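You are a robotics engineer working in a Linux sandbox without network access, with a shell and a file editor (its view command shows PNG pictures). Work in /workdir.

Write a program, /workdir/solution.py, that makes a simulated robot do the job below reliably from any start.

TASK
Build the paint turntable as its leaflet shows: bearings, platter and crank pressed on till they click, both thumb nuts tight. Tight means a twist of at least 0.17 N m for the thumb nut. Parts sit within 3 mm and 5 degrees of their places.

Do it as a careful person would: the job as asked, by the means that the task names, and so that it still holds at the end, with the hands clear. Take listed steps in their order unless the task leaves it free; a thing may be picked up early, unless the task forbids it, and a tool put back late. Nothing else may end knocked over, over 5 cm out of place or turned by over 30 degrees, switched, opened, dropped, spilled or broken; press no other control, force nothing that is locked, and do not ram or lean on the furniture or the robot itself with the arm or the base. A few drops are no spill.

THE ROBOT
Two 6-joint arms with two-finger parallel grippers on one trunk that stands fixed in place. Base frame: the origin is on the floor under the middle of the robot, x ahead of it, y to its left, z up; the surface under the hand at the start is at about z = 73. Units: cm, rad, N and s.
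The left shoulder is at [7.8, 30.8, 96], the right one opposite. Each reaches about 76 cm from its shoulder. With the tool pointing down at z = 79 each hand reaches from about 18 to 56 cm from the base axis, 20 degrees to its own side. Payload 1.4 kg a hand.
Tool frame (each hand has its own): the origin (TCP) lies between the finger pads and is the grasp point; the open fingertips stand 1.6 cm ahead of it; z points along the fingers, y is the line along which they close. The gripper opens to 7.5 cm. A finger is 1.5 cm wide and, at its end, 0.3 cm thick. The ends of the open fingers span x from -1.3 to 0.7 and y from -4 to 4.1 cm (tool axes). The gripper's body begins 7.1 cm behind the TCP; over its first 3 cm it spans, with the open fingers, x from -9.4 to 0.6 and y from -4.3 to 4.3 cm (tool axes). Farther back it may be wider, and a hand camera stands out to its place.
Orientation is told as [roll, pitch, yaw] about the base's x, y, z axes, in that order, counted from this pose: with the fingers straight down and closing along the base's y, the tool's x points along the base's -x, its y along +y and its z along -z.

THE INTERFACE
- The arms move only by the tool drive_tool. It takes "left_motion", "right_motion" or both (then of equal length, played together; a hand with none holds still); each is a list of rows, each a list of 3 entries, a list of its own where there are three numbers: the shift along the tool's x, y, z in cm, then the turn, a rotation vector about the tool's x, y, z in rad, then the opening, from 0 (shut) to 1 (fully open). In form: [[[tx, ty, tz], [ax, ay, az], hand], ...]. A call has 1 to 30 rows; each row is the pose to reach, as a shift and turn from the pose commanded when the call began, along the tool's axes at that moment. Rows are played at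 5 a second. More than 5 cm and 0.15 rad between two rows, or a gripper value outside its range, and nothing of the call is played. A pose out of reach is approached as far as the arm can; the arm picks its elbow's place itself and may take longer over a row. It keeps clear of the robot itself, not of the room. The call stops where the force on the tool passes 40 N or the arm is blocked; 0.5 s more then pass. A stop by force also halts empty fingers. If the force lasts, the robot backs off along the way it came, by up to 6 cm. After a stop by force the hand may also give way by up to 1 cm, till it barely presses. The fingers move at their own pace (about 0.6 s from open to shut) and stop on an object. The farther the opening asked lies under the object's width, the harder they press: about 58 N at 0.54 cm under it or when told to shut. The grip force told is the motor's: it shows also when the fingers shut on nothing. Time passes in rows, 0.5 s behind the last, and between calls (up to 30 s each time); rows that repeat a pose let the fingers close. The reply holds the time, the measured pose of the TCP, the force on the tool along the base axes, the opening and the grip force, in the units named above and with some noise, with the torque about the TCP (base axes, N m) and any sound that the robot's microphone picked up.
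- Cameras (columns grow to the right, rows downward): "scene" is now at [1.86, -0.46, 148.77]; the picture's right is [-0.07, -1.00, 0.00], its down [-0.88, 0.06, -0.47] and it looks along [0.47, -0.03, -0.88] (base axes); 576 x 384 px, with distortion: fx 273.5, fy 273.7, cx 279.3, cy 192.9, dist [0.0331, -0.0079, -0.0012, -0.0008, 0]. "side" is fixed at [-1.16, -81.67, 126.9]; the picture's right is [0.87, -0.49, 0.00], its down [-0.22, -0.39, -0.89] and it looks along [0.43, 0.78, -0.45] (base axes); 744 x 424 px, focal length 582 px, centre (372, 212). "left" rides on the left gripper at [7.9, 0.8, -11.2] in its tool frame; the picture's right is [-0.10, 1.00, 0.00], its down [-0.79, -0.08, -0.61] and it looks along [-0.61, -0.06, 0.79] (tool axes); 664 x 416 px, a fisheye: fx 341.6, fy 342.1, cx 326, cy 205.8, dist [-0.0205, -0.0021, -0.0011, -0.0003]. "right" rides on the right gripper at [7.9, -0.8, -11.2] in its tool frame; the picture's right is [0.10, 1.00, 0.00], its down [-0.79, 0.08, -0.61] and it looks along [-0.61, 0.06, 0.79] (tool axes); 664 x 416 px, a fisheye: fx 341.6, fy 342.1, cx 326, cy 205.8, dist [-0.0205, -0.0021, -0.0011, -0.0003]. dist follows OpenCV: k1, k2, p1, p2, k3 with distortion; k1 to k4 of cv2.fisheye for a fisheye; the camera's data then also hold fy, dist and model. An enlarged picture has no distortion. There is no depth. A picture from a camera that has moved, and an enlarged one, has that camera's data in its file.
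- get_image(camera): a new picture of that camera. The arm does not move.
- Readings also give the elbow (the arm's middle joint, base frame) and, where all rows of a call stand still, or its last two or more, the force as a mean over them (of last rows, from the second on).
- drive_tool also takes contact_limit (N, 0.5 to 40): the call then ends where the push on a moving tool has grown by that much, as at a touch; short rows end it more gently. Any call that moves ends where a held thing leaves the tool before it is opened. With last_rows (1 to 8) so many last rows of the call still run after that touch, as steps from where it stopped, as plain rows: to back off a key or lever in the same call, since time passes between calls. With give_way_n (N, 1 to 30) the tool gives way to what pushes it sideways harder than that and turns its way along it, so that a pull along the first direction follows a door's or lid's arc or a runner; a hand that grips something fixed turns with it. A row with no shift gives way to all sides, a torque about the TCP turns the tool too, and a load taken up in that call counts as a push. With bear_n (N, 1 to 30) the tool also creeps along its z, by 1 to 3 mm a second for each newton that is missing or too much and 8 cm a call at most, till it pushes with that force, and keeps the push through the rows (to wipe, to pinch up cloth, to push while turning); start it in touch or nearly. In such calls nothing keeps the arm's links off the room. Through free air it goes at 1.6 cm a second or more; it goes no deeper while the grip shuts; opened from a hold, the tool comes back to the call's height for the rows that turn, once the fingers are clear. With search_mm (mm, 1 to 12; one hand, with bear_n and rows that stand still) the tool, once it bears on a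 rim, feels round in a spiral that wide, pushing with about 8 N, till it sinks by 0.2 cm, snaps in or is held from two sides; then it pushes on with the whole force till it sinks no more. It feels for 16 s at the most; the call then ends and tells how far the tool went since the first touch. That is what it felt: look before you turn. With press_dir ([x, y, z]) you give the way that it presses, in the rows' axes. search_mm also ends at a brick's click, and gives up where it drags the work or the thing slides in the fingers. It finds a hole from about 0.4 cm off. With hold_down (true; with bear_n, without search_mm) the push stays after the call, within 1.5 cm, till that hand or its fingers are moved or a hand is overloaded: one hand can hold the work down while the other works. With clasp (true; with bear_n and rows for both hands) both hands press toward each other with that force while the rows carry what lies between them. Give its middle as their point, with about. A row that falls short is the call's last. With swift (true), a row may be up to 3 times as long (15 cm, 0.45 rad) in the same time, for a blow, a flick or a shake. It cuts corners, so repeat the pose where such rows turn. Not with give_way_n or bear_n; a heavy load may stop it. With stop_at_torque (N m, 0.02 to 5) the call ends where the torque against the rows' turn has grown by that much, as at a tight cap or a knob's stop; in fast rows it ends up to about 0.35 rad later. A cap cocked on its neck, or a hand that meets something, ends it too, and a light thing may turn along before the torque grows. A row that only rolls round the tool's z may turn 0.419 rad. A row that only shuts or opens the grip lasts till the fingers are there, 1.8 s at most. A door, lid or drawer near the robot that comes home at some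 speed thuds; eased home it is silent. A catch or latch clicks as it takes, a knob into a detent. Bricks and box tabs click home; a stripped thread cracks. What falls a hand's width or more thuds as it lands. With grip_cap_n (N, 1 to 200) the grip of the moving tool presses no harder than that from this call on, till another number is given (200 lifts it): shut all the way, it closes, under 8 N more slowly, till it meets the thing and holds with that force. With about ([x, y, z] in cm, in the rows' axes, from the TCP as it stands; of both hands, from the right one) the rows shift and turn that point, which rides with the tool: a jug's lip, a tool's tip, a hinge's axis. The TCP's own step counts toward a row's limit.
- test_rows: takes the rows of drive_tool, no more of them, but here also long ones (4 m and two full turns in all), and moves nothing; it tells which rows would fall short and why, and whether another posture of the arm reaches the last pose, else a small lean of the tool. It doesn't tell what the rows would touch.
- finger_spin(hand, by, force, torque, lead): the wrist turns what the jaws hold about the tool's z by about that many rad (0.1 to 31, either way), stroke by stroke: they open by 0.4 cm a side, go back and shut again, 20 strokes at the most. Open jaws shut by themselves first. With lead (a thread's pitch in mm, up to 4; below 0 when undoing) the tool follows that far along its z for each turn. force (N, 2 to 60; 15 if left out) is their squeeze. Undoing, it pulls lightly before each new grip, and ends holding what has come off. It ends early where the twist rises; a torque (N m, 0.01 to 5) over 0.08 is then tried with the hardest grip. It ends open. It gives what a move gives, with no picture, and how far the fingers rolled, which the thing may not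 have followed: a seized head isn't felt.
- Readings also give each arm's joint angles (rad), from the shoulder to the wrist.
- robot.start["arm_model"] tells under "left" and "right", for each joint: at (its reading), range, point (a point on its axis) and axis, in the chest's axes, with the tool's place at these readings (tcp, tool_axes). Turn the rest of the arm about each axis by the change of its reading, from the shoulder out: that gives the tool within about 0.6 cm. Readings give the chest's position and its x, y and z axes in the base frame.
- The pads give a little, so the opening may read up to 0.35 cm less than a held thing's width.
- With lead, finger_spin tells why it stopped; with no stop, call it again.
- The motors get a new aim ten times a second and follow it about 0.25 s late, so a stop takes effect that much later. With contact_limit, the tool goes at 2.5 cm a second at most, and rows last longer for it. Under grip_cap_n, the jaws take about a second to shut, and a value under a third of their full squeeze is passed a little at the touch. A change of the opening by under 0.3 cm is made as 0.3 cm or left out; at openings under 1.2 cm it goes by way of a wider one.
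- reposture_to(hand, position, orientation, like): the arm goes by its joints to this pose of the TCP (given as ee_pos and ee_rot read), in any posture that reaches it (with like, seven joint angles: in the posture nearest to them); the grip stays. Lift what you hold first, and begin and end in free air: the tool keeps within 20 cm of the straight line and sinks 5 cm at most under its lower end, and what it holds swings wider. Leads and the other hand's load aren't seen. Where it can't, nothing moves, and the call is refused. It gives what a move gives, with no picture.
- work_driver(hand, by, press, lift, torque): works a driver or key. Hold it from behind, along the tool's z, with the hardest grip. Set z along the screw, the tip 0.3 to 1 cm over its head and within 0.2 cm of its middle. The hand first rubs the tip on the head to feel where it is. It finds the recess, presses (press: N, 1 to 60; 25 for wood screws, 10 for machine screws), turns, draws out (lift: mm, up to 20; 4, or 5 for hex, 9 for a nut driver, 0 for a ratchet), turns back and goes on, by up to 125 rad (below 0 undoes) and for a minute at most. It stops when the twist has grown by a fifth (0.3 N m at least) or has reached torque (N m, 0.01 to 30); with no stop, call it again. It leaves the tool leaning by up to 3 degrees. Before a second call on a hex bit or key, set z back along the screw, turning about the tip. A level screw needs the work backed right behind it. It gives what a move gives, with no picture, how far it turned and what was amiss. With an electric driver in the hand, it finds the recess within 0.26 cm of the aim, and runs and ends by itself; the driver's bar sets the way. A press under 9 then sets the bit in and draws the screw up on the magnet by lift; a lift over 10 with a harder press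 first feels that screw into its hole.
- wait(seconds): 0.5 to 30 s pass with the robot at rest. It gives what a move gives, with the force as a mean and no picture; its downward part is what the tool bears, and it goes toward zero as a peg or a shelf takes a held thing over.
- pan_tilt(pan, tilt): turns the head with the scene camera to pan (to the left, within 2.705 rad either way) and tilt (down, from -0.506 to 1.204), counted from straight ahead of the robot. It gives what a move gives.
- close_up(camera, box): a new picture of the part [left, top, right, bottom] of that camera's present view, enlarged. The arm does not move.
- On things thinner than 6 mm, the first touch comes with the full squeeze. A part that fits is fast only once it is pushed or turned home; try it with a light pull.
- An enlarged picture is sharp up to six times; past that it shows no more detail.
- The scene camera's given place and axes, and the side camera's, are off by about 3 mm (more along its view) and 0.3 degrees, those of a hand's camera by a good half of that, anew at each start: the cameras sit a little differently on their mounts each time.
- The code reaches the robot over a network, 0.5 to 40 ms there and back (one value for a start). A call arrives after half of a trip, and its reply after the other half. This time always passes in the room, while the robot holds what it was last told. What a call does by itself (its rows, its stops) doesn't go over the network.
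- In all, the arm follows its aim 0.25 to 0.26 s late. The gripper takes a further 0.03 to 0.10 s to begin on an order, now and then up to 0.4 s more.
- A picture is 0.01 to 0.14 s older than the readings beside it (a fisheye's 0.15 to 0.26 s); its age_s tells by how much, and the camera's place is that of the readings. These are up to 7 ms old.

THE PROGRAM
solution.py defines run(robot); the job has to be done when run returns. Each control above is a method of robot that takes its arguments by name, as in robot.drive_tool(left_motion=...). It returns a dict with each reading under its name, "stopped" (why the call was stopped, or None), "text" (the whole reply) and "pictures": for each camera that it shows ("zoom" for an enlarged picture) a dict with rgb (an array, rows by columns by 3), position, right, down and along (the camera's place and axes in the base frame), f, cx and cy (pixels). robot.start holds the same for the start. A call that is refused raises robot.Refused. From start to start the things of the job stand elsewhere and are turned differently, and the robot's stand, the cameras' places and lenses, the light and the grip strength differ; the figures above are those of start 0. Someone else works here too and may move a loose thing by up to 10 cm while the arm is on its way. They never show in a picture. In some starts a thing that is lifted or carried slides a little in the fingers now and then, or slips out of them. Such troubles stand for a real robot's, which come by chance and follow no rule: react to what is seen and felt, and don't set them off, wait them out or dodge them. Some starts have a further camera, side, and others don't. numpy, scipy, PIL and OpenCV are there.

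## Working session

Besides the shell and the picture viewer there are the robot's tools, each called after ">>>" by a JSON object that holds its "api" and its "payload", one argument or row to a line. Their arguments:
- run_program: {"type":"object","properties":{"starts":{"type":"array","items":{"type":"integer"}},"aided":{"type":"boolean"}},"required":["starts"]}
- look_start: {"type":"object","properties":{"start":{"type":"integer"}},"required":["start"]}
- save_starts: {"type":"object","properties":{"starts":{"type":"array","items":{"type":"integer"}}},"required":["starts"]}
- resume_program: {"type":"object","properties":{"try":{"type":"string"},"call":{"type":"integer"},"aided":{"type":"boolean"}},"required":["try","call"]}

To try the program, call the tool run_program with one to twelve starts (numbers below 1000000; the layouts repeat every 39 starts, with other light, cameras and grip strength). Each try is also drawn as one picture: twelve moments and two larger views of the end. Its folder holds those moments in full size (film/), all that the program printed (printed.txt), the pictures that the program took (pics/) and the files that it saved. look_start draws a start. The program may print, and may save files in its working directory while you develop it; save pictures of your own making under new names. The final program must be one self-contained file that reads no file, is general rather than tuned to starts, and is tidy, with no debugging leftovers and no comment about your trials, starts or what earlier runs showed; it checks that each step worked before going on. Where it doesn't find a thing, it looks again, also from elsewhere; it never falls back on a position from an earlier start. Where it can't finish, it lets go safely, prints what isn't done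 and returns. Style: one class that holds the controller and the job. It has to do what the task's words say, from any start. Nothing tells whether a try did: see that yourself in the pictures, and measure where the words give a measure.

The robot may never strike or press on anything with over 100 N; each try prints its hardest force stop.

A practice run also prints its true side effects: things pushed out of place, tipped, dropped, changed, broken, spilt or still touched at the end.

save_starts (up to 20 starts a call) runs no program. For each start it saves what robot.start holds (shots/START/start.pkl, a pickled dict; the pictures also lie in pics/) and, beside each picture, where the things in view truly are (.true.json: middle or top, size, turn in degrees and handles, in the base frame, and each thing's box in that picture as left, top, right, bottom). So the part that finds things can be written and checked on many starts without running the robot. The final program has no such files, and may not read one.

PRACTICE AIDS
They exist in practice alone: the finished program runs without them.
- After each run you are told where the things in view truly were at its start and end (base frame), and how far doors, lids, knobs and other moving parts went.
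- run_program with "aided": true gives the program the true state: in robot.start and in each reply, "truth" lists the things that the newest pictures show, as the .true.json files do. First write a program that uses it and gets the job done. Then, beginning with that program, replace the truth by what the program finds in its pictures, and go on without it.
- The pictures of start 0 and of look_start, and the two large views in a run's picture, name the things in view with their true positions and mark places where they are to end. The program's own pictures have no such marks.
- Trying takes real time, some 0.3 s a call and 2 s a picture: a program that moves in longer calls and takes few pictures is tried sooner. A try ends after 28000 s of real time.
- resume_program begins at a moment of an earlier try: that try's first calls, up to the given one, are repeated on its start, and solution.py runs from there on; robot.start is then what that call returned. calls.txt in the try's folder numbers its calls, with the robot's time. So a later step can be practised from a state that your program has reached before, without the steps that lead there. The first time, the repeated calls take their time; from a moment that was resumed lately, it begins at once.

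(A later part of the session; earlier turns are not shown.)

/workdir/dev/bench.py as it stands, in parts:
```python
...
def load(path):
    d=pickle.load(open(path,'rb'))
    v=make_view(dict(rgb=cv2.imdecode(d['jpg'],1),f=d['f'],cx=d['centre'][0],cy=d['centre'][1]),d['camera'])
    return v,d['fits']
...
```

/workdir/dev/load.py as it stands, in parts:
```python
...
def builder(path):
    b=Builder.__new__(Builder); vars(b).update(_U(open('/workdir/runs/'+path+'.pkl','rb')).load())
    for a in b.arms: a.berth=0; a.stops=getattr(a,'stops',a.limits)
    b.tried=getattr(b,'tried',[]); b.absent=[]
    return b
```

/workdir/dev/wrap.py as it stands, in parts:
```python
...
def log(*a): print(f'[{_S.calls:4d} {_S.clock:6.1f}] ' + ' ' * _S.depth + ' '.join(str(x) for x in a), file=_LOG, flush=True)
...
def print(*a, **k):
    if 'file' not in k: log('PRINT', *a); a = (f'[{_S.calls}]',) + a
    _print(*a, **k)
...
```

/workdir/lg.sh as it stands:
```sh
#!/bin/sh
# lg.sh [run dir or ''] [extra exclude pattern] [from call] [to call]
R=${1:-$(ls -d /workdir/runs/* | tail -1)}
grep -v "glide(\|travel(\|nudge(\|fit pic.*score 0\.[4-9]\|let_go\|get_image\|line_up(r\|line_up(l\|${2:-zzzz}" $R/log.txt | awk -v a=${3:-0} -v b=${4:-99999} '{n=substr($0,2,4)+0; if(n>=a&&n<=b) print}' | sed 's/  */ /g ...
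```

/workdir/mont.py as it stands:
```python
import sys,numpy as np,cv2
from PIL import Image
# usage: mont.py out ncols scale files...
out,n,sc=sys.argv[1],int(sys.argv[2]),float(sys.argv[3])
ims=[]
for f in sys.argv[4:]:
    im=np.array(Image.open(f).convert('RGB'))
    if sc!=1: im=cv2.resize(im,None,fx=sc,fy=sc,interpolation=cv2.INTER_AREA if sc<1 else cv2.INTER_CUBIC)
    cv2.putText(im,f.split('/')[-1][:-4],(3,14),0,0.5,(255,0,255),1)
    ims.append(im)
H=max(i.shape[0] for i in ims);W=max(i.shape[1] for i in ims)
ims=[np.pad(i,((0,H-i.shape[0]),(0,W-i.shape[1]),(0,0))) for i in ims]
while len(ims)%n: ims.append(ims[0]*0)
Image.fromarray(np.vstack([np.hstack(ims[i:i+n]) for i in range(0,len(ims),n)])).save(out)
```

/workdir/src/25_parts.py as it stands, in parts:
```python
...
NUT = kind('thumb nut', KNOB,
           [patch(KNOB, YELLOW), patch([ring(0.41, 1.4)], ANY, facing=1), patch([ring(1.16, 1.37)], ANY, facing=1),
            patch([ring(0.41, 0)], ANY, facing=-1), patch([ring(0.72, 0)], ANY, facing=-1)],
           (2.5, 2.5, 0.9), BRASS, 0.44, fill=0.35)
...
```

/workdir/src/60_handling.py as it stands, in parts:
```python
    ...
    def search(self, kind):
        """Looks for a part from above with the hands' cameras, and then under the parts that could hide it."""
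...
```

```bash
cd /workdir && ./lg.sh runs/042_start41 'fit pic\|glide\|nudge\|travel\|collect' 805 1117 | cut -c1-190 | head -170
```

```text
[805 1252.0] twist_on(right, [46.85 -8.62 77.51]) -> 0.45 w 2.24 F [6.5, 1.7, 13.9] tip [0.23 -0.39 0.36]
[809 1257.3] CHECKPOINT 809
[809 1257.3] carry_out(platter)
[809 1257.3] fetch(platter)
[809 1257.3] set_aside([platter], platter)
[809 1257.3] pick(left platter c2.8 w5.6 o7.4 tilt41 at [68.07 15.03 73.03] lean 1)
[817 1273.5] close_in(left, [67.93 15.1 74.86], 0.50)
[817 1273.5] =close_in w 7.45 F [-12.0, 2.1, 2.4] d(mm) [-1.54 0.75 -2.88]
[821 1277.5] put_down(left, platter)
[821 1277.5] plan_put_down(left, platter) -> [56.79 17.97 75.45] w 5.51 F [0.4, 1.0, -3.2]
[824 1284.0] lower(left, 0.64, 1) tcp [56.54 18.04 75.37] w 5.51 F [-6.2, 0.3, 5.4] part [-18.88 -0.75 -1.29] lean 0.9 hd 92.9
[828 1289.7] survey()
[830 1295.5] > pan_tilt None 
[836 1295.5] =survey missing base [50.49 0.14 74.6 ] -112.5
[836 1295.5] pick(left platter c3.0 w5.6 o7.4 tilt25 at [57.35 17.57 73.03] lean 1)
[839 1306.2] !! pick Setback the platter is not where it was w0 [(3.84, 7.5), (3.84, 7.5), (3.84, 7.5), (3.84, 7.5)]
[839 1306.2] PRINT Setback: the platter is not where it was.
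[839 1306.2] free_hands()
[843 1311.8] > reposture_to None 
[843 1311.8] anchor(left) tcp [57.06 17.51 83.46] w 7.5 F [-0.3, -0.6, -0.2]
[843 1311.8] survey([-0.12,1.12])
[845 1317.3] > pan_tilt None 
[851 1317.3] =survey missing base [50.49 0.14 74.6 ] -112.5
[851 1317.3] carry_out(platter)
[851 1317.3] fetch(platter)
[851 1317.3] set_aside([platter], platter)
[851 1317.3] pick(left platter c2.2 w5.6 o7.4 tilt33 at [62.53 11.79 73.03] lean 1)
[858 1333.5] close_in(left, [62.36 11.81 74.81], 0.50)
[859 1334.6] =close_in w 7.5 F [-8.5, 2.8, 0.4] d(mm) [-0.28 0.6 -0.88]
[863 1338.7] put_down(left, platter)
[863 1338.7] plan_put_down(left, platter) -> [56.88 17.48 75.64] w 5.47 F [-1.2, -0.9, -2.8]
[866 1344.5] lower(left, 0.56, 1) tcp [56.62 17.4 75.6 ] w 5.47 F [-5.2, 2.0, 4.4] part [-18.73 -0.69 -1.25] lean 0.8 hd 143.6
[870 1350.0] survey()
[872 1355.8] > pan_tilt None 
[878 1355.8] =survey missing base [50.49 0.14 74.6 ] -112.5
[878 1355.8] pick(left platter c3.3 w5.6 o7.4 tilt16 at [57.36 17.39 73.03] lean 1)
[886 1372.7] close_in(left, [57.25 17.24 74.69], 0.50)
[886 1372.7] =close_in w 7.48 F [-10.2, 0.2, 2.1] d(mm) [0.13 0.6 -1.34]
[890 1376.7] place(left, platter)
[890 1376.7] enter(left, platter)
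[890 1376.7] carry_to(left, platter)
[894 1380.8] observe(left, True) w 5.49 F [-12.3, 4.3, 0.0] part [-4.18 -0.39 6.52] lean 0.8 hd 90.4
[905 1391.6] observe(left, False) w 5.49 F [7.5, -2.6, 0.4] part [-4.19 0.22 4.51] lean 0.6 hd 90.3
[911 1396.7] observe(left, False) w 5.49 F [3.6, -1.9, 1.0] part [-4.26 0.01 4.12] lean 0.4 hd 90.3
[920 1404.7] observe(left, False) w 5.49 F [-8.0, 2.7, -0.4] part [-4.31 0.08 4.19] lean 0.4 hd 90.3
[931 1415.1] observe(left, False) w 5.49 F [0.9, -0.6, 0.1] part [-4.31 0.22 4.39] lean 0.6 hd 90.3
[934 1417.2] observe(left, False) w 5.49 F [-3.8, 0.5, -1.0] part [-4.31 0.08 4.38] lean 0.7 hd 90.3
[935 1419.2] lower(left, 0.38, 1.00) tcp [52.38 4.49 81.34] w 5.49 F [0.5, -1.4, 2.1] part [-4.32 -0.08 4.06] lean 0.8 hd 90.4
[936 1420.8] sink(left, platter, 3.20) w 5.49 F [7.3, -1.3, 6.3] part [-4.06 0. 3.85] lean 1.4 hd 90.4
[938 1421.8] observe(left) w 5.49 F [6.9, -1.7, 6.6] part [-4.21 0.05 3.97] lean 1.6 hd 90.6
[938 1421.8] twist_in(left, [50.58 -0.2 74.52], platter, [-4.21 0.05 3.97])
[939 1425.8] sink(left, platter, 3.20, 1.79) w 5.49 F [9.0, -1.3, 1.9] part [-4.21 0.08 4.06] lean 1.6 hd 102.5
[940 1428.7] sink(left, platter, 3.20, 1.58) w 5.49 F [-6.2, 1.9, 2.6] part [-4.38 0.06 4.02] lean 0.7 hd 90.7
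[941 1430.3] sink(left, platter, 3.20) w 5.49 F [-8.4, 2.6, 4.4] part [-4.33 0.11 4.03] lean 0.7 hd 90.8
[943 1431.3] observe(left) w 5.49 F [-6.8, 2.2, 4.6] part [-4.23 0.06 3.98] lean 0.7 hd 90.6
[944 1433.9] carry_to(left, platter)
[947 1436.5] observe(left, True) w 5.49 F [-10.1, 2.6, 0.4] part [-4.48 0.09 6.34] lean 0.4 hd 90.3
[951 1440.7] observe(left, False) w 5.49 F [1.0, -0.4, -0.7] part [-4.1 0.17 4.5 ] lean 0.9 hd 90.2
[955 1443.9] observe(left, False) w 5.49 F [0.7, -1.3, -0.7] part [-4.28 0.1 4.4 ] lean 0.5 hd 90.3
[956 1446.0] lower(left, 0.40, 1.00) tcp [52.38 4.46 81.31] w 5.49 F [1.0, 0.3, 1.4] part [-4.31 -0.1 4.01] lean 0.8 hd 90.3
[957 1448.1] sink(left, platter, 3.20) w 5.49 F [10.8, -3.1, 1.8] part [-4.21 0.04 3.98] lean 0.5 hd 90.5
[959 1449.1] observe(left) w 5.49 F [9.8, -2.6, 2.1] part [-4.23 0.04 3.97] lean 0.7 hd 90.4
[959 1449.1] twist_in(left, [50.69 -0.1 74.67], platter, [-4.23 0.04 3.97])
[960 1452.6] sink(left, platter, 3.20, 1.79) w 5.49 F [8.6, -2.6, 0.5] part [-4.15 0.09 3.96] lean 1.7 hd 102.1
[961 1455.5] sink(left, platter, 3.20, 1.58) w 5.49 F [-11.7, 2.8, 0.8] part [-4.26 0.03 3.88] lean 0.6 hd 90.3
[962 1457.0] sink(left, platter, 3.20) w 5.49 F [-8.3, 3.8, 2.6] part [-4.17 0.04 3.88] lean 0.6 hd 90.2
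[964 1458.0] observe(left) w 5.49 F [-8.9, 2.5, 1.8] part [-4.23 0.06 3.96] lean 0.7 hd 90.3
[965 1460.7] carry_to(left, platter)
[968 1463.3] observe(left, True) w 5.49 F [-12.2, 3.6, 0.2] part [-4.56 0.09 6.52] lean 0.7 hd 90.5
[973 1468.4] observe(left, False) w 5.49 F [7.2, -2.2, 0.0] part [-4.05 0.14 4.66] lean 1.2 hd 90.8
[979 1473.5] observe(left, False) w 5.49 F [-3.6, 0.8, -0.1] part [-4.27 0.15 4.58] lean 0.6 hd 90.9
[980 1475.4] lower(left, 0.58, 1.00) tcp [52.32 4.42 81.21] w 5.49 F [-9.8, 2.3, 0.9] part [-4.23 -0.13 3.89] lean 0.8 hd 90.9
[981 1477.0] sink(left, platter, 3.20) w 5.49 F [7.0, -1.6, 3.0] part [-4.14 0.04 3.91] lean 0.8 hd 91.2
[983 1478.0] observe(left) w 5.49 F [6.8, -1.8, 2.1] part [-4.21 0.06 3.98] lean 0.9 hd 91.2
[983 1478.0] twist_in(left, [50.67 -0.12 74.61], platter, [-4.21 0.06 3.98])
[984 1481.7] sink(left, platter, 3.20, 1.80) w 5.49 F [6.1, -1.4, 0.4] part [-4.12 0.11 4.02] lean 1.4 hd 103.1
[985 1484.7] sink(left, platter, 3.20, 1.59) w 5.49 F [-13.8, 3.5, 1.5] part [-4.27 0.06 3.93] lean 0.6 hd 91.3
[986 1486.2] sink(left, platter, 3.20) w 5.49 F [-2.3, 0.2, 3.2] part [-4.26 0.08 3.95] lean 0.5 hd 91.2
[988 1487.2] observe(left) w 5.49 F [-2.7, 0.7, 3.4] part [-4.24 0.06 3.96] lean 0.5 hd 91.2
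[989 1489.8] carry_to(left, platter)
[993 1493.7] observe(left, True) w 5.49 F [-12.1, 3.4, -0.1] part [-4.45 0.07 6.49] lean 0.5 hd 89.8
[1000 1500.7] observe(left, False) w 5.49 F [-5.1, 1.3, 0.1] part [-4.22 0.2 4.79] lean 0.4 hd 89.8
[1006 1505.7] observe(left, False) w 5.49 F [-2.4, 0.8, -0.3] part [-4.26 0.27 4.75] lean 0.5 hd 89.8
[1007 1507.7] lower(left, 0.75, 1.00) tcp [52.45 4.37 81.24] w 5.49 F [-3.1, 0.4, 2.1] part [-4.25 0.01 3.94] lean 0.7 hd 89.8
[1008 1509.8] sink(left, platter, 3.20) w 5.49 F [10.4, -3.2, 2.8] part [-4.24 0.08 3.96] lean 0.4 hd 89.7
[1010 1510.8] observe(left) w 5.49 F [9.3, -3.9, 2.7] part [-4.23 0.06 3.96] lean 0.5 hd 89.8
[1010 1510.8] twist_in(left, [50.72 -0.06 74.66], platter, [-4.23 0.06 3.96])
[1011 1514.2] sink(left, platter, 3.20, 1.78) w 5.49 F [8.4, -1.8, 1.4] part [-4.08 0.1 3.97] lean 1.4 hd 101.6
[1012 1517.1] sink(left, platter, 3.20, 1.57) w 5.49 F [-11.8, 3.3, 1.6] part [-4.22 0.03 3.87] lean 0.5 hd 89.8
[1013 1518.7] sink(left, platter, 3.20) w 5.49 F [3.8, -0.7, 5.3] part [-4.18 0.02 3.86] lean 0.5 hd 89.8
[1015 1519.7] observe(left) w 5.49 F [4.3, -0.3, 5.8] part [-4.23 0.05 3.95] lean 0.7 hd 89.8
[1016 1522.5] carry_to(left, platter)
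[1020 1526.1] observe(left, True) w 5.49 F [-11.7, 2.8, -1.2] part [-4.59 0.23 6.59] lean 0.4 hd 90.3
[1031 1537.0] observe(left, False) w 5.49 F [-2.9, 0.3, -1.3] part [-4.19 0.14 4.48] lean 1.1 hd 90.8
[1037 1542.1] observe(left, False) w 5.49 F [6.0, -2.2, 0.2] part [-4.28 0.05 4.26] lean 0.8 hd 90.8
[1038 1544.2] lower(left, 0.26, 1.00) tcp [52.33 4.45 81.2 ] w 5.49 F [-2.3, 0.7, 1.9] part [-4.27 -0.12 3.92] lean 0.9 hd 90.7
[1039 1545.7] sink(left, platter, 3.20) w 5.49 F [-2.2, 0.8, 4.4] part [-4.1 0.01 3.84] lean 1.1 hd 91.0
[1041 1546.7] observe(left) w 5.49 F [-2.2, 1.7, 4.4] part [-4.21 0.06 3.96] lean 1.1 hd 91.1
[1041 1546.7] twist_in(left, [50.6 -0.17 74.53], platter, [-4.21 0.06 3.96])
[1042 1548.6] sink(left, platter, 3.20, 1.59) w 5.49 F [3.7, -0.4, 6.4] part [-4.13 0.03 3.95] lean 1.5 hd 91.4
[1043 1550.5] sink(left, platter, 3.20) w 5.49 F [10.0, -1.6, 4.2] part [-4.14 0.05 4. ] lean 1.6 hd 91.5
[1045 1551.5] observe(left) w 5.49 F [9.3, -2.2, 3.9] part [-4.21 0.05 3.97] lean 1.6 hd 91.6
[1046 1554.2] !! enter Setback the platter does not go on w0 [(3.84, 5.49), (3.84, 5.49), (3.84, 5.49), (3.84, 5.49)]
[1046 1554.2] PRINT Setback: the platter does not go on.
[1046 1554.2] free_hands()
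[1050 1558.8] > reposture_to None 
[1050 1558.8] anchor(left) tcp [51.86 4.59 83.02] w 5.49 F [-0.1, 0.0, 0.2]
[1050 1558.8] put_down(left)
[1050 1558.8] plan_put_down(left, None) -> [42.25 12.1 75.67] w 5.49 F [-0.1, 0.0, 0.2]
[1054 1569.6] lower(left, 0.91, 1) tcp [42.02 12.24 75.75] w 5.49 F [-2.1, 1.3, 4.1] part [-8.6 -12.73 -1.38] lean 1.4 hd -112.3
[1058 1574.9] survey([0.10,1.00])
[1061 1583.4] > pan_tilt None 
[1067 1583.4] =survey missing base [50.57 -0.23 74.6 ] -113.0
[1067 1583.4] carry_out(platter)
[1067 1583.4] fetch(platter)
[1067 1583.4] pick(left platter c2.7 w5.6 o7.4 tilt15 at [42.4 12.7 73.02] lean 1)
[1074 1598.6] close_in(left, [42.14 12.51 74.69], 0.50)
[1074 1598.6] =close_in w 7.5 F [-5.1, 1.9, 2.6] d(mm) [0.95 0.5 0.6 ]
[1078 1602.7] place(left, platter)
[1078 1602.7] enter(left, platter)
[1078 1602.7] carry_to(left, platter)
[1081 1605.8] observe(left, True) w 5.49 F [-11.6, 3.8, -0.3] part [-4.32 -0.02 6.46] lean 0.4 hd 140.1
[1089 1613.9] observe(left, False) w 5.49 F [-2.1, 1.3, -0.3] part [-4.18 0.06 4.31] lean 0.4 hd 140.2
[1097 1620.8] observe(left, False) w 5.49 F [-7.4, 1.6, -0.8] part [-4.18 0.09 4.32] lean 0.4 hd 140.3
[1101 1623.9] observe(left, False) w 5.49 F [0.5, 0.6, 0.3] part [-4.33 0.07 4.26] lean 0.5 hd 140.4
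[1102 1625.7] lower(left, 0.26, 1.00) tcp [52.31 4.24 81.39] w 5.49 F [-8.8, 3.1, 1.4] part [-4.31 -0.06 3.93] lean 0.9 hd 140.5
[1103 1627.8] sink(left, platter, 3.20) w 5.49 F [10.1, -1.9, 2.2] part [-4.22 0.07 4. ] lean 0.2 hd 140.4
[1105 1628.9] observe(left) w 5.49 F [9.4, -2.7, 1.8] part [-4.21 0.05 3.98] lean 0.2 hd 140.4
[1105 1628.9] twist_in(left, [50.66 -0.24 74.66], platter, [-4.21 0.05 3.98])
[1106 1631.1] sink(left, platter, 3.20, 2.45) w 5.49 F [-1.1, 0.2, 5.5] part [-4.29 0.01 3.87] lean 0.2 hd 140.4
[1107 1634.7] sink(left, platter, 3.20, 2.24) w 5.49 F [-12.6, 3.1, 0.4] part [-4.28 -0. 3.34] lean 0.3 hd 128.3
[1108 1635.8] sink(left, platter, 3.20) w 5.49 F [4.9, -1.8, 1.9] part [-4.29 0.02 3.23] lean 0.2 hd 128.2
[1110 1636.8] observe(left) w 5.49 F [5.9, -1.7, 2.5] part [-4.2 0.05 3.23] lean 0.3 hd 128.3
[1110 1636.8] push_home(left, [14,21,28])
[1111 1639.8] push(left, 14) w 5.49 F [-0.2, 0.3, 4.3] part [-4.29 -0.01 3.12] lean 0.4 hd 128.5
[1112 1643.0] > drive_tool None heard: snap
[1112 1643.0] push(left, 21) w 5.49 F [-6.5, 2.6, 2.6] part [-4.15 -0.02 2.99] lean 0.6 hd 128.3
[1113 1643.9] leave(left, platter)
[1117 1650.2] CHECKPOINT 1117
[1117 1650.2] carry_out(crank)
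[1117 1650.2] fetch(crank)
[1117 1650.2] set_aside([crank], crank)
[1117 1650.2] pick(right crank c6.2 w4.5 o6.3 tilt24 at [36.83 -21.72 74. ] lean 90)
```

```bash
cd /workdir && cat > dev/t47.py <<'E'
import sys,re,glob,pickle
exec(open('/workdir/dev/load.py').read())
for r in sorted(glob.glob(f'/workdir/runs/{sys.argv[1]}_start*')):
    ck=sorted(glob.glob(r+'/ck*.pkl'))[-1]
    b=builder(ck[len('/workdir/runs/'):-4])
    for st in b.steps:
        if st.kind is NUT: print(r[-12:], 'turns %.1f'%st.turns, 'idle', np.round(st.idle,2)[-6:], 'n',len(st.twists),'tw', np.round(st.twists,2)[-11:])
E
python dev/t47.py 042 | cut -c1-200
```

```text
/042_start36 turns 6.3 idle [0.14 0.14 0.11 0.12 0.11 0.11] n 19 tw [-0.06 -0.04 -0.01  0.03  0.04  0.   -0.05 -0.03 -0.02 -0.01  0.31]
/042_start36 turns 6.3 idle [0.08 0.08 0.07 0.12 0.07 0.06] n 47 tw [-0.03 -0.01  0.02  0.01 -0.01  0.    0.    0.03 -0.01  0.22  0.34]
/042_start38 turns 6.3 idle [0.11 0.1  0.13 0.11 0.12 0.11] n 12 tw [-0.02 -0.03  0.03  0.01 -0.02 -0.04 -0.05 -0.03 -0.01  0.15  0.3 ]
/042_start38 turns 6.3 idle [0.08 0.08 0.05 0.11 0.07 0.08] n 12 tw [-0.    0.03 -0.01  0.01  0.02 -0.04  0.01  0.03 -0.02  0.15  0.27]
/042_start39 turns 6.3 idle [0.1  0.11 0.09 0.1  0.11 0.14] n 19 tw [-0.02 -0.03 -0.02  0.02  0.01  0.02 -0.04 -0.01  0.01  0.03  0.29]
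/042_start39 turns 6.3 idle [0.08 0.09 0.07 0.07 0.11 0.07] n 27 tw [ 0.03  0.02  0.04 -0.01 -0.   -0.02  0.01 -0.03  0.03  0.23  0.24]
/042_start41 turns 6.3 idle [0.11 0.14 0.15 0.17 0.13 0.15] n 28 tw [ 0.01 -0.04 -0.03  0.01 -0.04 -0.03  0.02  0.02  0.18  0.26  0.34]
/042_start41 turns 6.3 idle [0.13 0.11 0.1  0.11 0.07 0.12] n 12 tw [-0.01 -0.05 -0.02 -0.02 -0.02 -0.02 -0.02 -0.02 -0.01  0.22  0.33]
/042_start42 turns 6.3 idle [0.08 0.08 0.1  0.06 0.1  0.07] n 19 tw [-0.02 -0.03  0.06 -0.01  0.04  0.   -0.01 -0.04 -0.02  0.04  0.32]
/042_start42 turns 6.3 idle [0.1  0.11 0.07 0.1  0.08 0.11] n 21 tw [-0.03  0.    0.04 -0.01 -0.04 -0.04 -0.06  0.02  0.17  0.23  0.3 ]
/042_start43 turns 6.2 idle [0.11 0.15 0.16 0.15 0.13 0.14] n 18 tw [-0.01 -0.05 -0.05 -0.04 -0.04 -0.07 -0.06 -0.07 -0.03  0.12  0.47]
/042_start43 turns 6.3 idle [0.07 0.09 0.11 0.08 0.07 0.12] n 12 tw [-0.    0.01 -0.   -0.    0.    0.01 -0.01 -0.02 -0.01  0.05  0.31]
/042_start60 turns 6.7 idle [0.1  0.11 0.08 0.14 0.09 0.09] n 29 tw [0.07 0.11 0.11 0.03 0.05 0.1  0.17 0.11 0.19 0.21 0.22]
/042_start60 turns 6.3 idle [0.07 0.09 0.05 0.07 0.05 0.02] n 27 tw [ 0.01 -0.   -0.01  0.01 -0.    0.03  0.03 -0.01  0.04  0.26  0.39]
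/042_start62 turns 6.3 idle [0.12 0.14 0.09 0.12 0.11 0.12] n 28 tw [ 0.01 -0.02 -0.04 -0.01 -0.03 -0.04 -0.03  0.01  0.21  0.08  0.28]
/042_start62 turns 6.3 idle [0.07 0.08 0.06 0.12 0.09 0.09] n 12 tw [ 0.01  0.01  0.01 -0.01 -0.02  0.03  0.02 -0.01 -0.02  0.02  0.38]
/042_start65 turns 6.3 idle [0.11 0.07 0.08 0.1  0.08 0.08] n 26 tw [ 0.02  0.01  0.03 -0.02 -0.01  0.02  0.01  0.01 -0.    0.19  0.29]
/042_start65 turns 6.3 idle [0.06 0.11 0.07 0.1  0.07 0.08] n 26 tw [-0.01  0.02  0.01  0.    0.01 -0.02 -0.03  0.01 -0.02  0.08  0.33]
/042_start72 turns 6.3 idle [0.11 0.06 0.12 0.09 0.09 0.09] n 26 tw [-0.01 -0.03 -0.03  0.   -0.01 -0.01 -0.03 -0.   -0.02  0.02  0.34]
/042_start72 turns 6.3 idle [0.08 0.07 0.06 0.08 0.07 0.08] n 20 tw [-0.   -0.01  0.02 -0.04 -0.02  0.02 -0.    0.02  0.06  0.24  0.33]
/042_start73 turns 6.3 idle [0.07 0.09 0.06 0.11 0.05 0.11] n 6 tw [-0.02 -0.02  0.    0.19  0.26  0.24]
/042_start73 turns 6.3 idle [0.14 0.11 0.13 0.06 0.12 0.11] n 33 tw [-0.03 -0.03 -0.01 -0.   -0.03 -0.02 -0.02 -0.03  0.01  0.22  0.35]
/042_start84 turns 6.3 idle [0.09 0.09 0.1  0.1  0.08 0.07] n 20 tw [-0.04  0.02 -0.    0.02  0.   -0.03 -0.06 -0.03  0.06  0.2   0.37]
/042_start84 turns 6.3 idle [0.08 0.1  0.1  0.09 0.05 0.1 ] n 20 tw [-0.03 -0.02  0.    0.03  0.02 -0.01 -0.    0.01  0.14  0.24  0.25]
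```

```bash
cd /workdir && ./lg.sh runs/042_start60 'fit pic\|glide\|nudge\|travel\|collect' 545 686 | cut -c1-170 | grep -v "stroke(" | head -90; grep -n "plan_strokes" runs/042_start60/log.txt
```

```text
[548 682.0] observe(right, False) w 2.24 F [-1.0, -1.2, -0.8] part [-9.65 0.03 4.54] lean 0.6 hd 61.1
[552 685.5] observe(right, False) w 2.24 F [2.5, 2.1, 0.0] part [-9.65 0.11 4.55] lean 0.8 hd 61.0
[553 687.7] lower(right, 0.75, 1.00) tcp [48.7 2.68 80.56] w 2.24 F [-5.8, -3.7, 1.8] part [-9.41 -0.12 3.52] lean 0.4 hd 61.1
[554 689.3] sink(right, thumb nut, 3.15) w 2.24 F [9.1, 6.8, 4.2] part [-9.39 -0.14 3.56] lean 0.3 hd 61.1
[556 690.3] observe(right) w 2.24 F [7.0, 5.5, 3.5] part [-9.42 -0.15 3.56] lean 1.1 hd 61.1
[556 690.3] leave(right, thumb nut)
[562 696.6] inspect(right, thumb nut) seat 3.53 base [46.39 -6.28 74.8 ] -106.5 w 3.25
[562 696.6] screw_down(thumb nut)
[562 696.6] plan_strokes(thumb nut) -> left c7.2 n21 tilt16 
[568 711.2] inspect(left, thumb nut) seat 3.47 base [46.1 -6.14 74.34] -106.8 w 3.84
[570 720.0] twist_on(left, [48.8 2.91 77.89]) -> 0.11 w 2.34 F [-10.7, 4.1, 0.5] tip [-0.31 -0.22 -0.08]
[573 726.8] inspect(left, thumb nut) seat 3.45 base [45.82 -6.32 74.28] -106.5 w 3.84
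[575 735.1] twist_on(left, [48.5 2.73 77.82]) -> 0.11 w 2.36 F [-11.6, 5.1, 1.0] tip [-0.08 -0.28 0.76]
[579 743.3] inspect(left, thumb nut) seat 3.43 base [45.82 -6.32 74.29] -106.5 w 3.74
[581 751.5] twist_on(left, [48.51 2.75 77.77]) -> 0.10 w 2.32 F [-9.7, 4.5, 1.4] tip [-0.08 -0.18 0.62]
[584 758.7] inspect(left, thumb nut) seat 3.37 base [45.81 -6.3 74.31] -106.3 w 3.82
[586 766.9] twist_on(left, [48.47 2.77 77.76]) -> 0.11 w 2.32 F [-10.5, 5.6, 0.4] tip [-0.09 -0.35 0.57]
[590 775.3] inspect(left, thumb nut) seat 3.33 base [45.79 -6.29 74.3 ] -106.4 w 3.82
[592 783.5] twist_on(left, [48.46 2.78 77.7 ]) -> 0.14 w 2.36 F [-10.9, 5.1, 0.7] tip [-0.09 -0.3 0.39]
[595 790.7] inspect(left, thumb nut) seat 3.28 base [45.79 -6.3 74.29] -106.4 w 3.86
[597 799.1] twist_on(left, [48.46 2.76 77.66]) -> 0.12 w 2.32 F [-11.2, 5.5, 0.0] tip [-0.13 -0.26 0.48]
[601 807.3] inspect(left, thumb nut) seat 3.24 base [45.78 -6.28 74.3 ] -106.2 w 3.82
[603 815.7] twist_on(left, [48.43 2.8 77.63]) -> 0.10 w 2.32 F [-9.1, 4.2, 1.1] tip [-0.1 -0.37 0.5 ]
[607 823.9] inspect(left, thumb nut) seat 3.19 base [45.8 -6.29 74.31] -106.3 w 3.82
[609 831.9] twist_on(left, [48.46 2.78 77.58]) -> 0.11 w 2.36 F [-10.5, 5.1, 1.2] tip [-0.12 -0.31 0.51]
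[612 839.2] inspect(left, thumb nut) seat 3.15 base [45.78 -6.29 74.29] -106.2 w 3.86
[614 847.3] twist_on(left, [48.42 2.79 77.51]) -> 0.08 w 2.32 F [-10.0, 5.3, 1.3] tip [-0.13 -0.29 0.64]
[617 854.5] inspect(left, thumb nut) seat 3.10 base [45.76 -6.29 74.32] -105.9 w 3.82
[619 862.9] twist_on(left, [48.37 2.8 77.5 ]) -> 0.14 w 2.34 F [-7.6, 2.4, 0.8] tip [-0.05 -0.23 0.49]
[623 871.1] inspect(left, thumb nut) seat 3.06 base [45.73 -6.25 74.31] -106.0 w 3.84
[625 879.5] twist_on(left, [48.36 2.83 77.45]) -> 0.09 w 2.32 F [-10.7, 6.3, 0.5] tip [-0.07 -0.22 0.43]
[628 886.6] inspect(left, thumb nut) seat 3.02 base [45.74 -6.26 74.33] -106.0 w 3.82
[630 895.0] twist_on(left, [48.36 2.82 77.43]) -> 0.09 w 2.36 F [-9.0, 4.6, 0.7] tip [-0.11 -0.25 0.13]
[633 902.2] inspect(left, thumb nut) seat 2.97 base [45.7 -6.25 74.34] -106.0 w 3.86
[635 906.6] twist_on(left, [48.33 2.83 77.38]) -> 0.09 w 2.24 F [5.6, -3.9, 11.7] tip [0.37 0.22 0.45]
[636 908.4] twist_on(left, [48.33 2.83 77.38]) -> 0.14 w 2.24 F [5.7, -4.2, 11.8] tip [0.44 0.09 0.43]
[637 910.2] twist_on(left, [48.33 2.83 77.38]) -> 0.12 w 2.24 F [5.1, -3.9, 11.8] tip [0.42 -0.07 0.43]
[638 911.9] twist_on(left, [48.33 2.83 77.38]) -> 0.12 w 2.24 F [-7.0, 2.5, 12.0] tip [0.26 -0.22 0.33]
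[639 913.8] twist_on(left, [48.33 2.83 77.38]) -> 0.10 w 2.24 F [-6.5, 3.5, 12.2] tip [0.11 -0.33 0.31]
[640 915.5] twist_on(left, [48.33 2.83 77.38]) -> 0.15 w 2.24 F [-7.0, 3.3, 11.3] tip [-0.05 -0.36 0.28]
[641 917.1] twist_on(left, [48.33 2.83 77.38]) -> 0.11 w 2.24 F [-8.1, 4.1, 11.5] tip [-0.18 -0.36 0.29]
[645 925.3] inspect(left, thumb nut) seat 2.92 base [45.72 -6.28 74.36] -106.0 w 3.84
[647 929.6] twist_on(left, [48.34 2.81 77.35]) -> 0.08 w 2.24 F [6.4, -4.0, 11.7] tip [0.26 0.21 0.39]
[648 931.5] twist_on(left, [48.34 2.81 77.35]) -> 0.07 w 2.24 F [3.8, -2.4, 10.0] tip [0.38 0.17 0.37]
[649 933.2] twist_on(left, [48.34 2.81 77.35]) -> 0.06 w 2.24 F [5.7, -3.9, 12.0] tip [0.34 -0.01 0.36]
[650 935.0] twist_on(left, [48.34 2.81 77.35]) -> 0.16 w 2.24 F [-4.3, 1.2, 13.7] tip [0.2 -0.16 0.23]
[651 936.7] twist_on(left, [48.34 2.81 77.35]) -> 0.08 w 2.24 F [-7.1, 2.5, 12.3] tip [0.05 -0.24 0.23]
[652 938.5] twist_on(left, [48.34 2.81 77.35]) -> 0.13 w 2.24 F [-5.5, 1.3, 12.8] tip [-0.11 -0.29 0.23]
[653 940.0] twist_on(left, [48.34 2.81 77.35]) -> 0.10 w 2.24 F [-8.1, 3.6, 12.4] tip [-0.23 -0.3 0.21]
[658 949.2] inspect(left, thumb nut) seat 3.04 base [45.7 -6.28 74.31] -105.9 w 3.84
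[660 953.8] twist_on(left, [48.3 2.86 77.28]) -> 0.11 w 2.28 F [7.3, -4.8, 10.3] tip [0.19 0.2 0.02]
[661 955.5] twist_on(left, [48.3 2.86 77.28]) -> 0.15 w 2.28 F [3.2, -2.6, 8.9] tip [0.19 0.15 -0. ]
[662 957.5] twist_on(left, [48.3 2.86 77.28]) -> 0.12 w 2.28 F [6.5, -5.4, 12.0] tip [0.19 0.04 0.01]
[663 959.2] twist_on(left, [48.3 2.86 77.28]) -> 0.14 w 2.28 F [-6.8, 3.6, 10.1] tip [0.06 -0.02 -0.12]
[664 961.0] twist_on(left, [48.3 2.86 77.28]) -> 0.18 w 2.28 F [-7.4, 2.9, 10.6] tip [-0.02 -0.11 -0.11]
[665 962.7] twist_on(left, [48.3 2.86 77.28]) -> 0.22 w 2.28 F [-6.3, 2.7, 11.3] tip [-0.13 -0.1 -0.09]
[666 964.2] twist_on(left, [48.3 2.86 77.28]) -> 0.21 w 2.28 F [-8.2, 2.8, 10.6] tip [-0.2 -0.1 -0.09]
[671 973.5] inspect(left, thumb nut) seat 2.82 base [45.68 -6.26 74.39] -105.6 w 3.78
[673 977.6] twist_on(left, [48.21 2.86 77.28]) -> 0.14 w 2.26 F [6.3, -5.7, 9.8] tip [0.34 0.3 0.04]
[674 979.4] twist_on(left, [48.21 2.86 77.28]) -> 0.16 w 2.26 F [6.1, -4.6, 9.5] tip [0.41 0.18 0.02]
[675 981.1] twist_on(left, [48.21 2.86 77.28]) -> 0.21 w 2.26 F [6.3, -6.4, 10.6] tip [0.38 0. 0.02]
[676 983.1] twist_on(left, [48.21 2.86 77.28]) -> 0.28 w 2.26 F [-5.6, 3.3, 8.3] tip [0.22 -0.12 -0.05]
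[677 984.4] twist_on(left, [48.21 2.86 77.28]) -> 0.21 w 2.26 F [-6.2, 3.9, 10.5] tip [0.15 -0.21 -0.1 ]
[678 985.6] twist_on(left, [48.21 2.86 77.28]) -> 0.30 w 2.26 F [-6.7, 3.5, 9.8] tip [0.1 -0.24 -0.11]
[679 986.7] twist_on(left, [48.21 2.86 77.28]) -> 0.32 w 2.26 F [-6.7, 3.0, 10.9] tip [0.04 -0.25 -0.12]
[680 987.9] twist_on(left, [48.21 2.86 77.28]) -> 0.32 w 2.26 F [-5.7, 3.3, 10.2] tip [-0. -0.27 -0.12]
[684 993.4] CHECKPOINT 684
[684 993.4] carry_out(thumb nut)
[684 993.4] fetch(thumb nut)
[684 993.4] pick(right thumb nut c1.3 w2.4 o4.2 tilt0 at [29.08 -26.31 73. ] lean 0)
674:[ 562  696.6]   plan_strokes(thumb nut) -> left c7.2 n21 tilt16 
848:[ 743 1056.9]   plan_strokes(thumb nut) -> right c4.1 n21 tilt0 
```

```bash
cd /workdir && ./lg.sh runs/042_start60 'twist_on\|nudge\|travel\|collect' 630 683 | cut -c1-200 | grep -v "stroke("; python mont.py pics/m.png 3 0.7 runs/042_start60/v645.jpg runs/042_start60/v658.jpg runs/042_start60/v671.jpg; grep -h "grip_force\|grip force" runs/042_start60/calls.txt | head -3; sed -n 660,664p runs/042_start60/calls.txt | cut -c1-300
```

```text
[633 902.2] fit pic633 score 0.38 n 223 d(mm) [0.01 -0.36 -2.61] (deg) [-0.26 0.44 0. ] at [45.7 -6.25 74.34] lean 0.5
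[633 902.2] inspect(left, thumb nut) seat 2.97 base [45.7 -6.25 74.34] -106.0 w 3.86
[645 925.3] fit pic645 score 0.38 n 224 d(mm) [0.21 0.23 -2.44] (deg) [-0.21 0.43 0.03] at [45.72 -6.28 74.36] lean 0.5
[645 925.3] inspect(left, thumb nut) seat 2.92 base [45.72 -6.28 74.36] -106.0 w 3.84
[658 949.2] fit pic658 score 0.29 n 221 d(mm) [0.07 -0.2 -2.9 ] (deg) [-0.1 -0.43 0.13] at [45.7 -6.28 74.31] lean 0.4
[658 949.2] inspect(left, thumb nut) seat 3.04 base [45.7 -6.28 74.31] -105.9 w 3.84
[671 973.5] fit pic671 score 0.35 n 225 d(mm) [-0.19 -0.23 -2.08] (deg) [0.34 0.39 0.24] at [45.68 -6.26 74.39] lean 0.5
[671 973.5] inspect(left, thumb nut) seat 2.82 base [45.68 -6.26 74.39] -105.6 w 3.78
660 953.8 s drive_tool
661 955.5 s drive_tool
662 957.5 s drive_tool
663 959.2 s drive_tool
664 961.0 s drive_tool
```

View /workdir/pics/m.png

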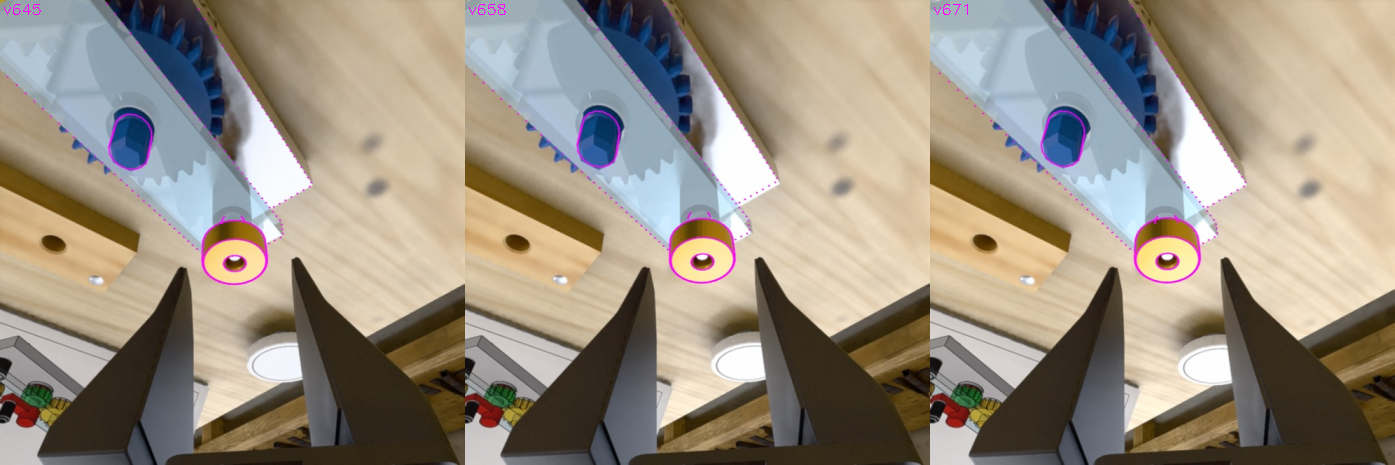

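```bash
cd /workdir && awk '/^\[ 6(3[3-9]|[4-7][0-9]|8[0-3])/' runs/042_start60/log.txt | grep -v "twist_on\|stroke(" | cut -c1-220; cat > dev/t48.py <<'E'
import sys,re,glob,numpy as np
for r in sorted(glob.glob(f'/workdir/runs/{sys.argv[1]}_start*')):
    cur=None
    for l in open(r+'/log.txt'):
        m=re.search(r'plan_strokes.*-> (\w+) c\S+ n(\d+) tilt(\d+)',l)
        if m: cur=dict(h=m.groups(),s=[],firm=False); 
        if cur is None: continue
        if 'firm_stroke' in l: cur['s'].append([])
        m=re.search(r'twist_on.*-> (\S+) w (\S+) F.* tip \[(.*)\]',l)
        if m and cur['s']: cur['s'][-1].append((float(m.group(1)),float(m.group(2)),float(m.group(3).split()[2])))
        if 'CHECKPOINT' in l:
            print(r[-11:],*cur['h'],'| tipz first/last:',' '.join('%.2f/%.2f'%(s[0][2],s[-1][2]) for s in cur['s'][-4:]),'| w',' '.join('%.2f'%s[0][1] for s in cur['s'][-3:]), '| last', [x[0] for x in cur['s'][-1]][-4:] if cur['s'] else ''); cur=None
E
python dev/t48.py 042; python dev/t48.py 041
```

```text
[ 633  902.2]    fit pic633 score 0.38 n 223 d(mm) [ 0.01 -0.36 -2.61] (deg) [-0.26  0.44  0.  ] at [45.7  -6.25 74.34] lean 0.5
[ 633  902.2]    fit pic633 score 0.68 n 295 d(mm) [-0.23 -0.01 -0.48] (deg) [ 0.99 -0.38 -0.02] at [48.31  2.85 77.38] lean 1.2
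[ 633  902.2]   inspect(left, thumb nut)  seat 2.97 base [45.7  -6.25 74.34] -106.0 w 3.86
[ 634  904.0]   glide(left, [48.17  2.66 79.76], 4)  tcp [48.33  2.84 79.56] w 3.86 F [0.6, -0.7, 2.9] err(mm) [ 1.61  1.81 -1.98] deg [-0.07 -0.03 -0.23]
[ 645  925.3]    fit pic645 score 0.38 n 224 d(mm) [ 0.21  0.23 -2.44] (deg) [-0.21  0.43  0.03] at [45.72 -6.28 74.36] lean 0.5
[ 645  925.3]    fit pic645 score 0.68 n 295 d(mm) [-0.22 -0.01 -0.47] (deg) [ 0.97 -0.42 -0.01] at [48.32  2.82 77.35] lean 1.2
[ 645  925.3]   inspect(left, thumb nut)  seat 2.92 base [45.72 -6.28 74.36] -106.0 w 3.84
[ 646  927.1]   glide(left, [48.18  2.64 79.72], 4)  tcp [48.13  2.9  79.45] w 3.84 F [-1.4, 1.8, 2.9] err(mm) [-0.49  2.64 -2.74] deg [-0.67  0.16 -0.15]
[ 658  949.2]    fit pic658 score 0.29 n 221 d(mm) [ 0.07 -0.2  -2.9 ] (deg) [-0.1  -0.43  0.13] at [45.7  -6.28 74.31] lean 0.4
[ 658  949.2]    fit pic658 score 0.66 n 295 d(mm) [-0.37 -0.08  1.21] (deg) [1.77 0.03 0.02] at [48.27  2.88 77.28] lean 1.3
[ 658  949.2]   inspect(left, thumb nut)  seat 3.04 base [45.7  -6.28 74.31] -105.9 w 3.84
[ 659  950.9]   glide(left, [48.15  2.72 79.66], 4)  tcp [48.16  2.98 79.12] w 3.84 F [8.6, -5.9, 0.1] err(mm) [ 0.13  2.56 -5.41] deg [-0.51  0.11  0.05]
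[ 671  973.5]    fit pic671 score 0.35 n 225 d(mm) [-0.19 -0.23 -2.08] (deg) [0.34 0.39 0.24] at [45.68 -6.26 74.39] lean 0.5
[ 671  973.5]    fit pic671 score 0.66 n 296 d(mm) [ 0.05  0.08 -2.2 ] (deg) [0.59 0.11 0.  ] at [48.22  2.86 77.28] lean 1.1
[ 671  973.5]   inspect(left, thumb nut)  seat 2.82 base [45.68 -6.26 74.39] -105.6 w 3.78
[ 672  975.1]   glide(left, [48.04  2.69 79.66], 4)  tcp [48.04  3.04 79.21] w 3.78 F [4.2, -2.7, 1.1] err(mm) [ 0.07  3.47 -4.46] deg [-0.3   0.21 -0.18]
[ 683  992.1]   glide(left, [48.46  3.   81.53], 10.00)  tcp [48.34  3.19 80.73] w 3.76 F [-0.2, -0.1, -3.4] err(mm) [-1.25  1.86 -8.04] deg [ 0.73  0.86 -0.21]
042_start36 left 21 8 | tipz first/last: 0.05/0.13 0.16/0.26 0.05/0.16 | w 2.24 2.24 2.28 | last [0.08, 0.09, 0.1, 0.43]
042_start36 right 21 0 | tipz first/last: 0.52/0.49 0.46/0.45 0.43/0.41 0.45/0.49 | w 2.28 2.24 2.24 | last [0.1, 0.07, 0.3, 0.41]
042_start38 right 21 0 | tipz first/last: 0.57/0.48 0.53/0.53 | w 2.24 2.27 | last [0.08, 0.1, 0.26, 0.4]
042_start38 right 21 0 | tipz first/last: 0.44/0.40 0.57/0.55 | w 2.24 2.23 | last [0.11, 0.07, 0.24, 0.35]
042_start39 right 21 0 | tipz first/last: 0.44/0.38 0.46/0.40 0.48/0.42 | w 2.28 2.24 2.24 | last [0.1, 0.12, 0.13, 0.4]
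042_start39 right 21 0 | tipz first/last: 0.51/0.47 0.46/0.41 0.49/0.45 0.50/0.41 | w 2.24 2.24 2.28 | last [0.05, 0.11, 0.31, 0.32]
042_start41 left 17 24 | tipz first/last: 0.30/0.15 0.26/0.10 0.22/0.07 0.30/0.20 | w 2.26 2.26 2.28 | last [0.16, 0.32, 0.4, 0.48]
042_start41 right 21 8 | tipz first/last: 0.48/0.46 0.39/0.36 | w 2.24 2.24 | last [0.09, 0.1, 0.33, 0.45]
042_start42 right 21 8 | tipz first/last: -0.08/-0.07 -0.31/-0.28 0.41/0.47 | w 2.28 2.30 2.23 | last [0.04, 0.06, 0.12, 0.4]
042_start42 right 21 0 | tipz first/last: 0.49/0.47 0.67/0.60 0.71/0.65 | w 2.23 2.23 2.25 | last [0.1, 0.25, 0.31, 0.39]
042_start43 right 13 24 | tipz first/last: 0.92/0.85 0.68/0.63 1.02/0.97 0.99/1.00 | w 2.27 2.24 2.24 | last [0.27, 0.62]
042_start43 right 21 8 | tipz first/last: 0.59/0.57 0.33/0.37 | w 2.24 2.27 | last [0.07, 0.08, 0.14, 0.4]
042_start60 left 21 16 | tipz first/last: 0.45/0.29 0.39/0.21 0.02/-0.09 0.04/-0.12 | w 2.24 2.28 2.26 | last [0.21, 0.3, 0.32, 0.32]
042_start60 right 21 0 | tipz first/last: 0.82/0.66 0.43/0.31 0.33/0.18 0.53/0.43 | w 2.24 2.24 2.26 | last [0.06, 0.11, 0.33, 0.46]
042_start62 left 21 8 | tipz first/last: 0.60/0.61 0.37/0.40 0.46/0.49 0.44/0.41 | w 2.23 2.23 2.27 | last [0.13, 0.33, 0.2, 0.39]
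042_start62 right 21 0 | tipz first/last: 0.50/0.39 0.50/0.48 | w 2.27 2.23 | last [0.07, 0.06, 0.1, 0.46]
042_start65 right 21 0 | tipz first/last: 0.60/0.47 0.53/0.39 0.63/0.51 0.56/0.56 | w 2.25 2.25 2.23 | last [0.09, 0.08, 0.28, 0.38]
042_start65 left 21 0 | tipz first/last: 0.32/0.36 0.46/0.50 0.47/0.49 0.48/0.54 | w 2.25 2.27 2.23 | last [0.09, 0.06, 0.16, 0.41]
042_start72 right 21 0 | tipz first/last: 0.51/0.44 0.48/0.42 0.60/0.52 0.69/0.71 | w 2.23 2.27 2.25 | last [0.08, 0.06, 0.1, 0.42]
042_start72 right 21 0 | tipz first/last: 0.38/0.31 0.48/0.39 0.42/0.31 | w 2.27 2.27 2.25 | last [0.09, 0.13, 0.31, 0.41]
042_start73 right 21 8 | tipz first/last: 0.55/0.59 | w 2.27 | last [0.07, 0.26, 0.33, 0.31]
042_start73 left 21 8 | tipz first/last: 0.51/0.54 0.50/0.55 0.51/0.56 0.39/0.48 | w 2.23 2.23 2.27 | last [0.08, 0.12, 0.33, 0.46]
042_start84 right 21 0 | tipz first/last: 0.30/0.23 0.34/0.28 0.30/0.16 | w 2.27 2.25 2.25 | last [0.07, 0.16, 0.3, 0.47]
042_start84 right 21 0 | tipz first/last: 0.41/0.37 0.61/0.53 0.69/0.64 | w 2.25 2.25 2.24 | last [0.1, 0.23, 0.33, 0.34]
041_start25 right 21 0 | tipz first/last: -0.03/-0.02 0.26/0.26 0.24/0.24 0.02/0.08 | w 2.28 2.24 2.24 | last [0.07, 0.26, 0.36, 0.48]
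041_start25 right 21 0 | tipz first/last: 0.35/0.34 0.43/0.42 0.20/0.23 0.29/0.32 | w 2.24 2.28 2.24 | last [0.07, 0.1, 0.31, 0.47]
041_start27 right 21 8 | tipz first/last: 0.40/0.41 0.69/0.66 | w 2.24 2.27 | last [0.06, 0.1, 0.36, 0.32]
041_start27 right 21 0 | tipz first/last: 0.52/0.46 0.48/0.40 0.45/0.48 | w 2.27 2.24 2.24 | last [0.07, 0.29, 0.33, 0.47]
041_start29 right 21 0 | tipz first/last: 0.64/0.52 0.66/0.54 0.58/0.46 0.58/0.55 | w 2.23 2.27 2.23 | last [0.06, 0.1, 0.25, 0.35]
041_start29 right 21 0 | tipz first/last: 0.60/0.50 0.54/0.44 0.64/0.60 | w 2.27 2.25 2.23 | last [0.11, 0.05, 0.1, 0.42]
041_start30 left 21 8 | tipz first/last: 0.57/0.63 0.44/0.51 0.45/0.50 0.44/0.48 | w 2.24 2.23 2.26 | last [0.06, 0.12, 0.28, 0.37]
041_start30 right 21 0 | tipz first/last: 0.67/0.50 0.65/0.44 | w 2.23 2.27 | last [0.12, 0.31, 0.23, 0.38]
041_start32 right 21 0 | tipz first/last: 0.60/0.52 0.61/0.52 0.58/0.48 0.64/0.62 | w 2.22 2.28 2.24 | last [0.08, 0.13, 0.36, 0.49]
041_start32 right 21 0 | tipz first/last: 0.50/0.41 0.50/0.39 0.44/0.33 | w 2.26 2.26 2.24 | last [0.07, 0.15, 0.34, 0.43]
041_start45 right 21 0 | tipz first/last: 0.45/0.36 0.50/0.48 | w 2.26 2.26 | last [0.04, 0.09, 0.28, 0.41]
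041_start45 right 21 0 | tipz first/last: 0.50/0.43 0.52/0.44 0.51/0.47 | w 2.29 2.26 2.26 | last [0.09, 0.07, 0.26, 0.39]
041_start47 right 21 8 | tipz first/last: 0.26/0.22 0.52/0.47 0.50/0.44 | w 2.26 2.24 2.24 | last [0.08, 0.24, 0.31, 0.41]
041_start47 right 21 0 | tipz first/last: 0.57/0.47 0.52/0.39 0.48/0.44 | w 2.26 2.26 2.24 | last [0.14, 0.08, 0.16, 0.37]
041_start48 right 21 0 | tipz first/last: 0.43/0.38 0.52/0.45 0.52/0.54 | w 2.26 2.22 2.24 | last [0.08, 0.06, 0.13, 0.44]
041_start48 right 21 0 | tipz first/last: 0.41/0.39 0.33/0.31 0.39/0.34 0.44/0.43 | w 2.26 2.24 2.22 | last [0.07, 0.06, 0.35, 0.44]
041_start50 right 21 0 | tipz first/last: 0.39/0.37 0.35/0.34 0.44/0.44 | w 2.24 2.23 2.25 | last [0.1, 0.12, 0.34, 0.45]
041_start50 right 21 0 | tipz first/last: 0.43/0.43 0.54/0.57 | w 2.25 2.23 | last [0.08, 0.09, 0.31, 0.45]
041_start67 right 21 8 | tipz first/last: 0.89/0.87 0.49/0.51 | w 2.23 2.27 | last [0.06, 0.08, 0.07, 0.39]
041_start67 right 21 0 | tipz first/last: 0.48/0.39 0.42/0.36 0.45/0.40 0.48/0.49 | w 2.23 2.23 2.27 | last [0.08, 0.11, 0.25, 0.4]
041_start70 left 21 16 | tipz first/last: 0.26/0.10 1.06/0.95 0.77/0.64 0.51/0.38 | w 2.24 2.28 2.24 | last [0.1, 0.12, 0.33, 0.43]
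041_start70 right 21 8 | tipz first/last: 0.24/0.21 0.40/0.37 0.34/0.36 0.33/0.24 | w 2.27 2.24 2.24 | last [0.12, 0.11, 0.34, 0.48]
```

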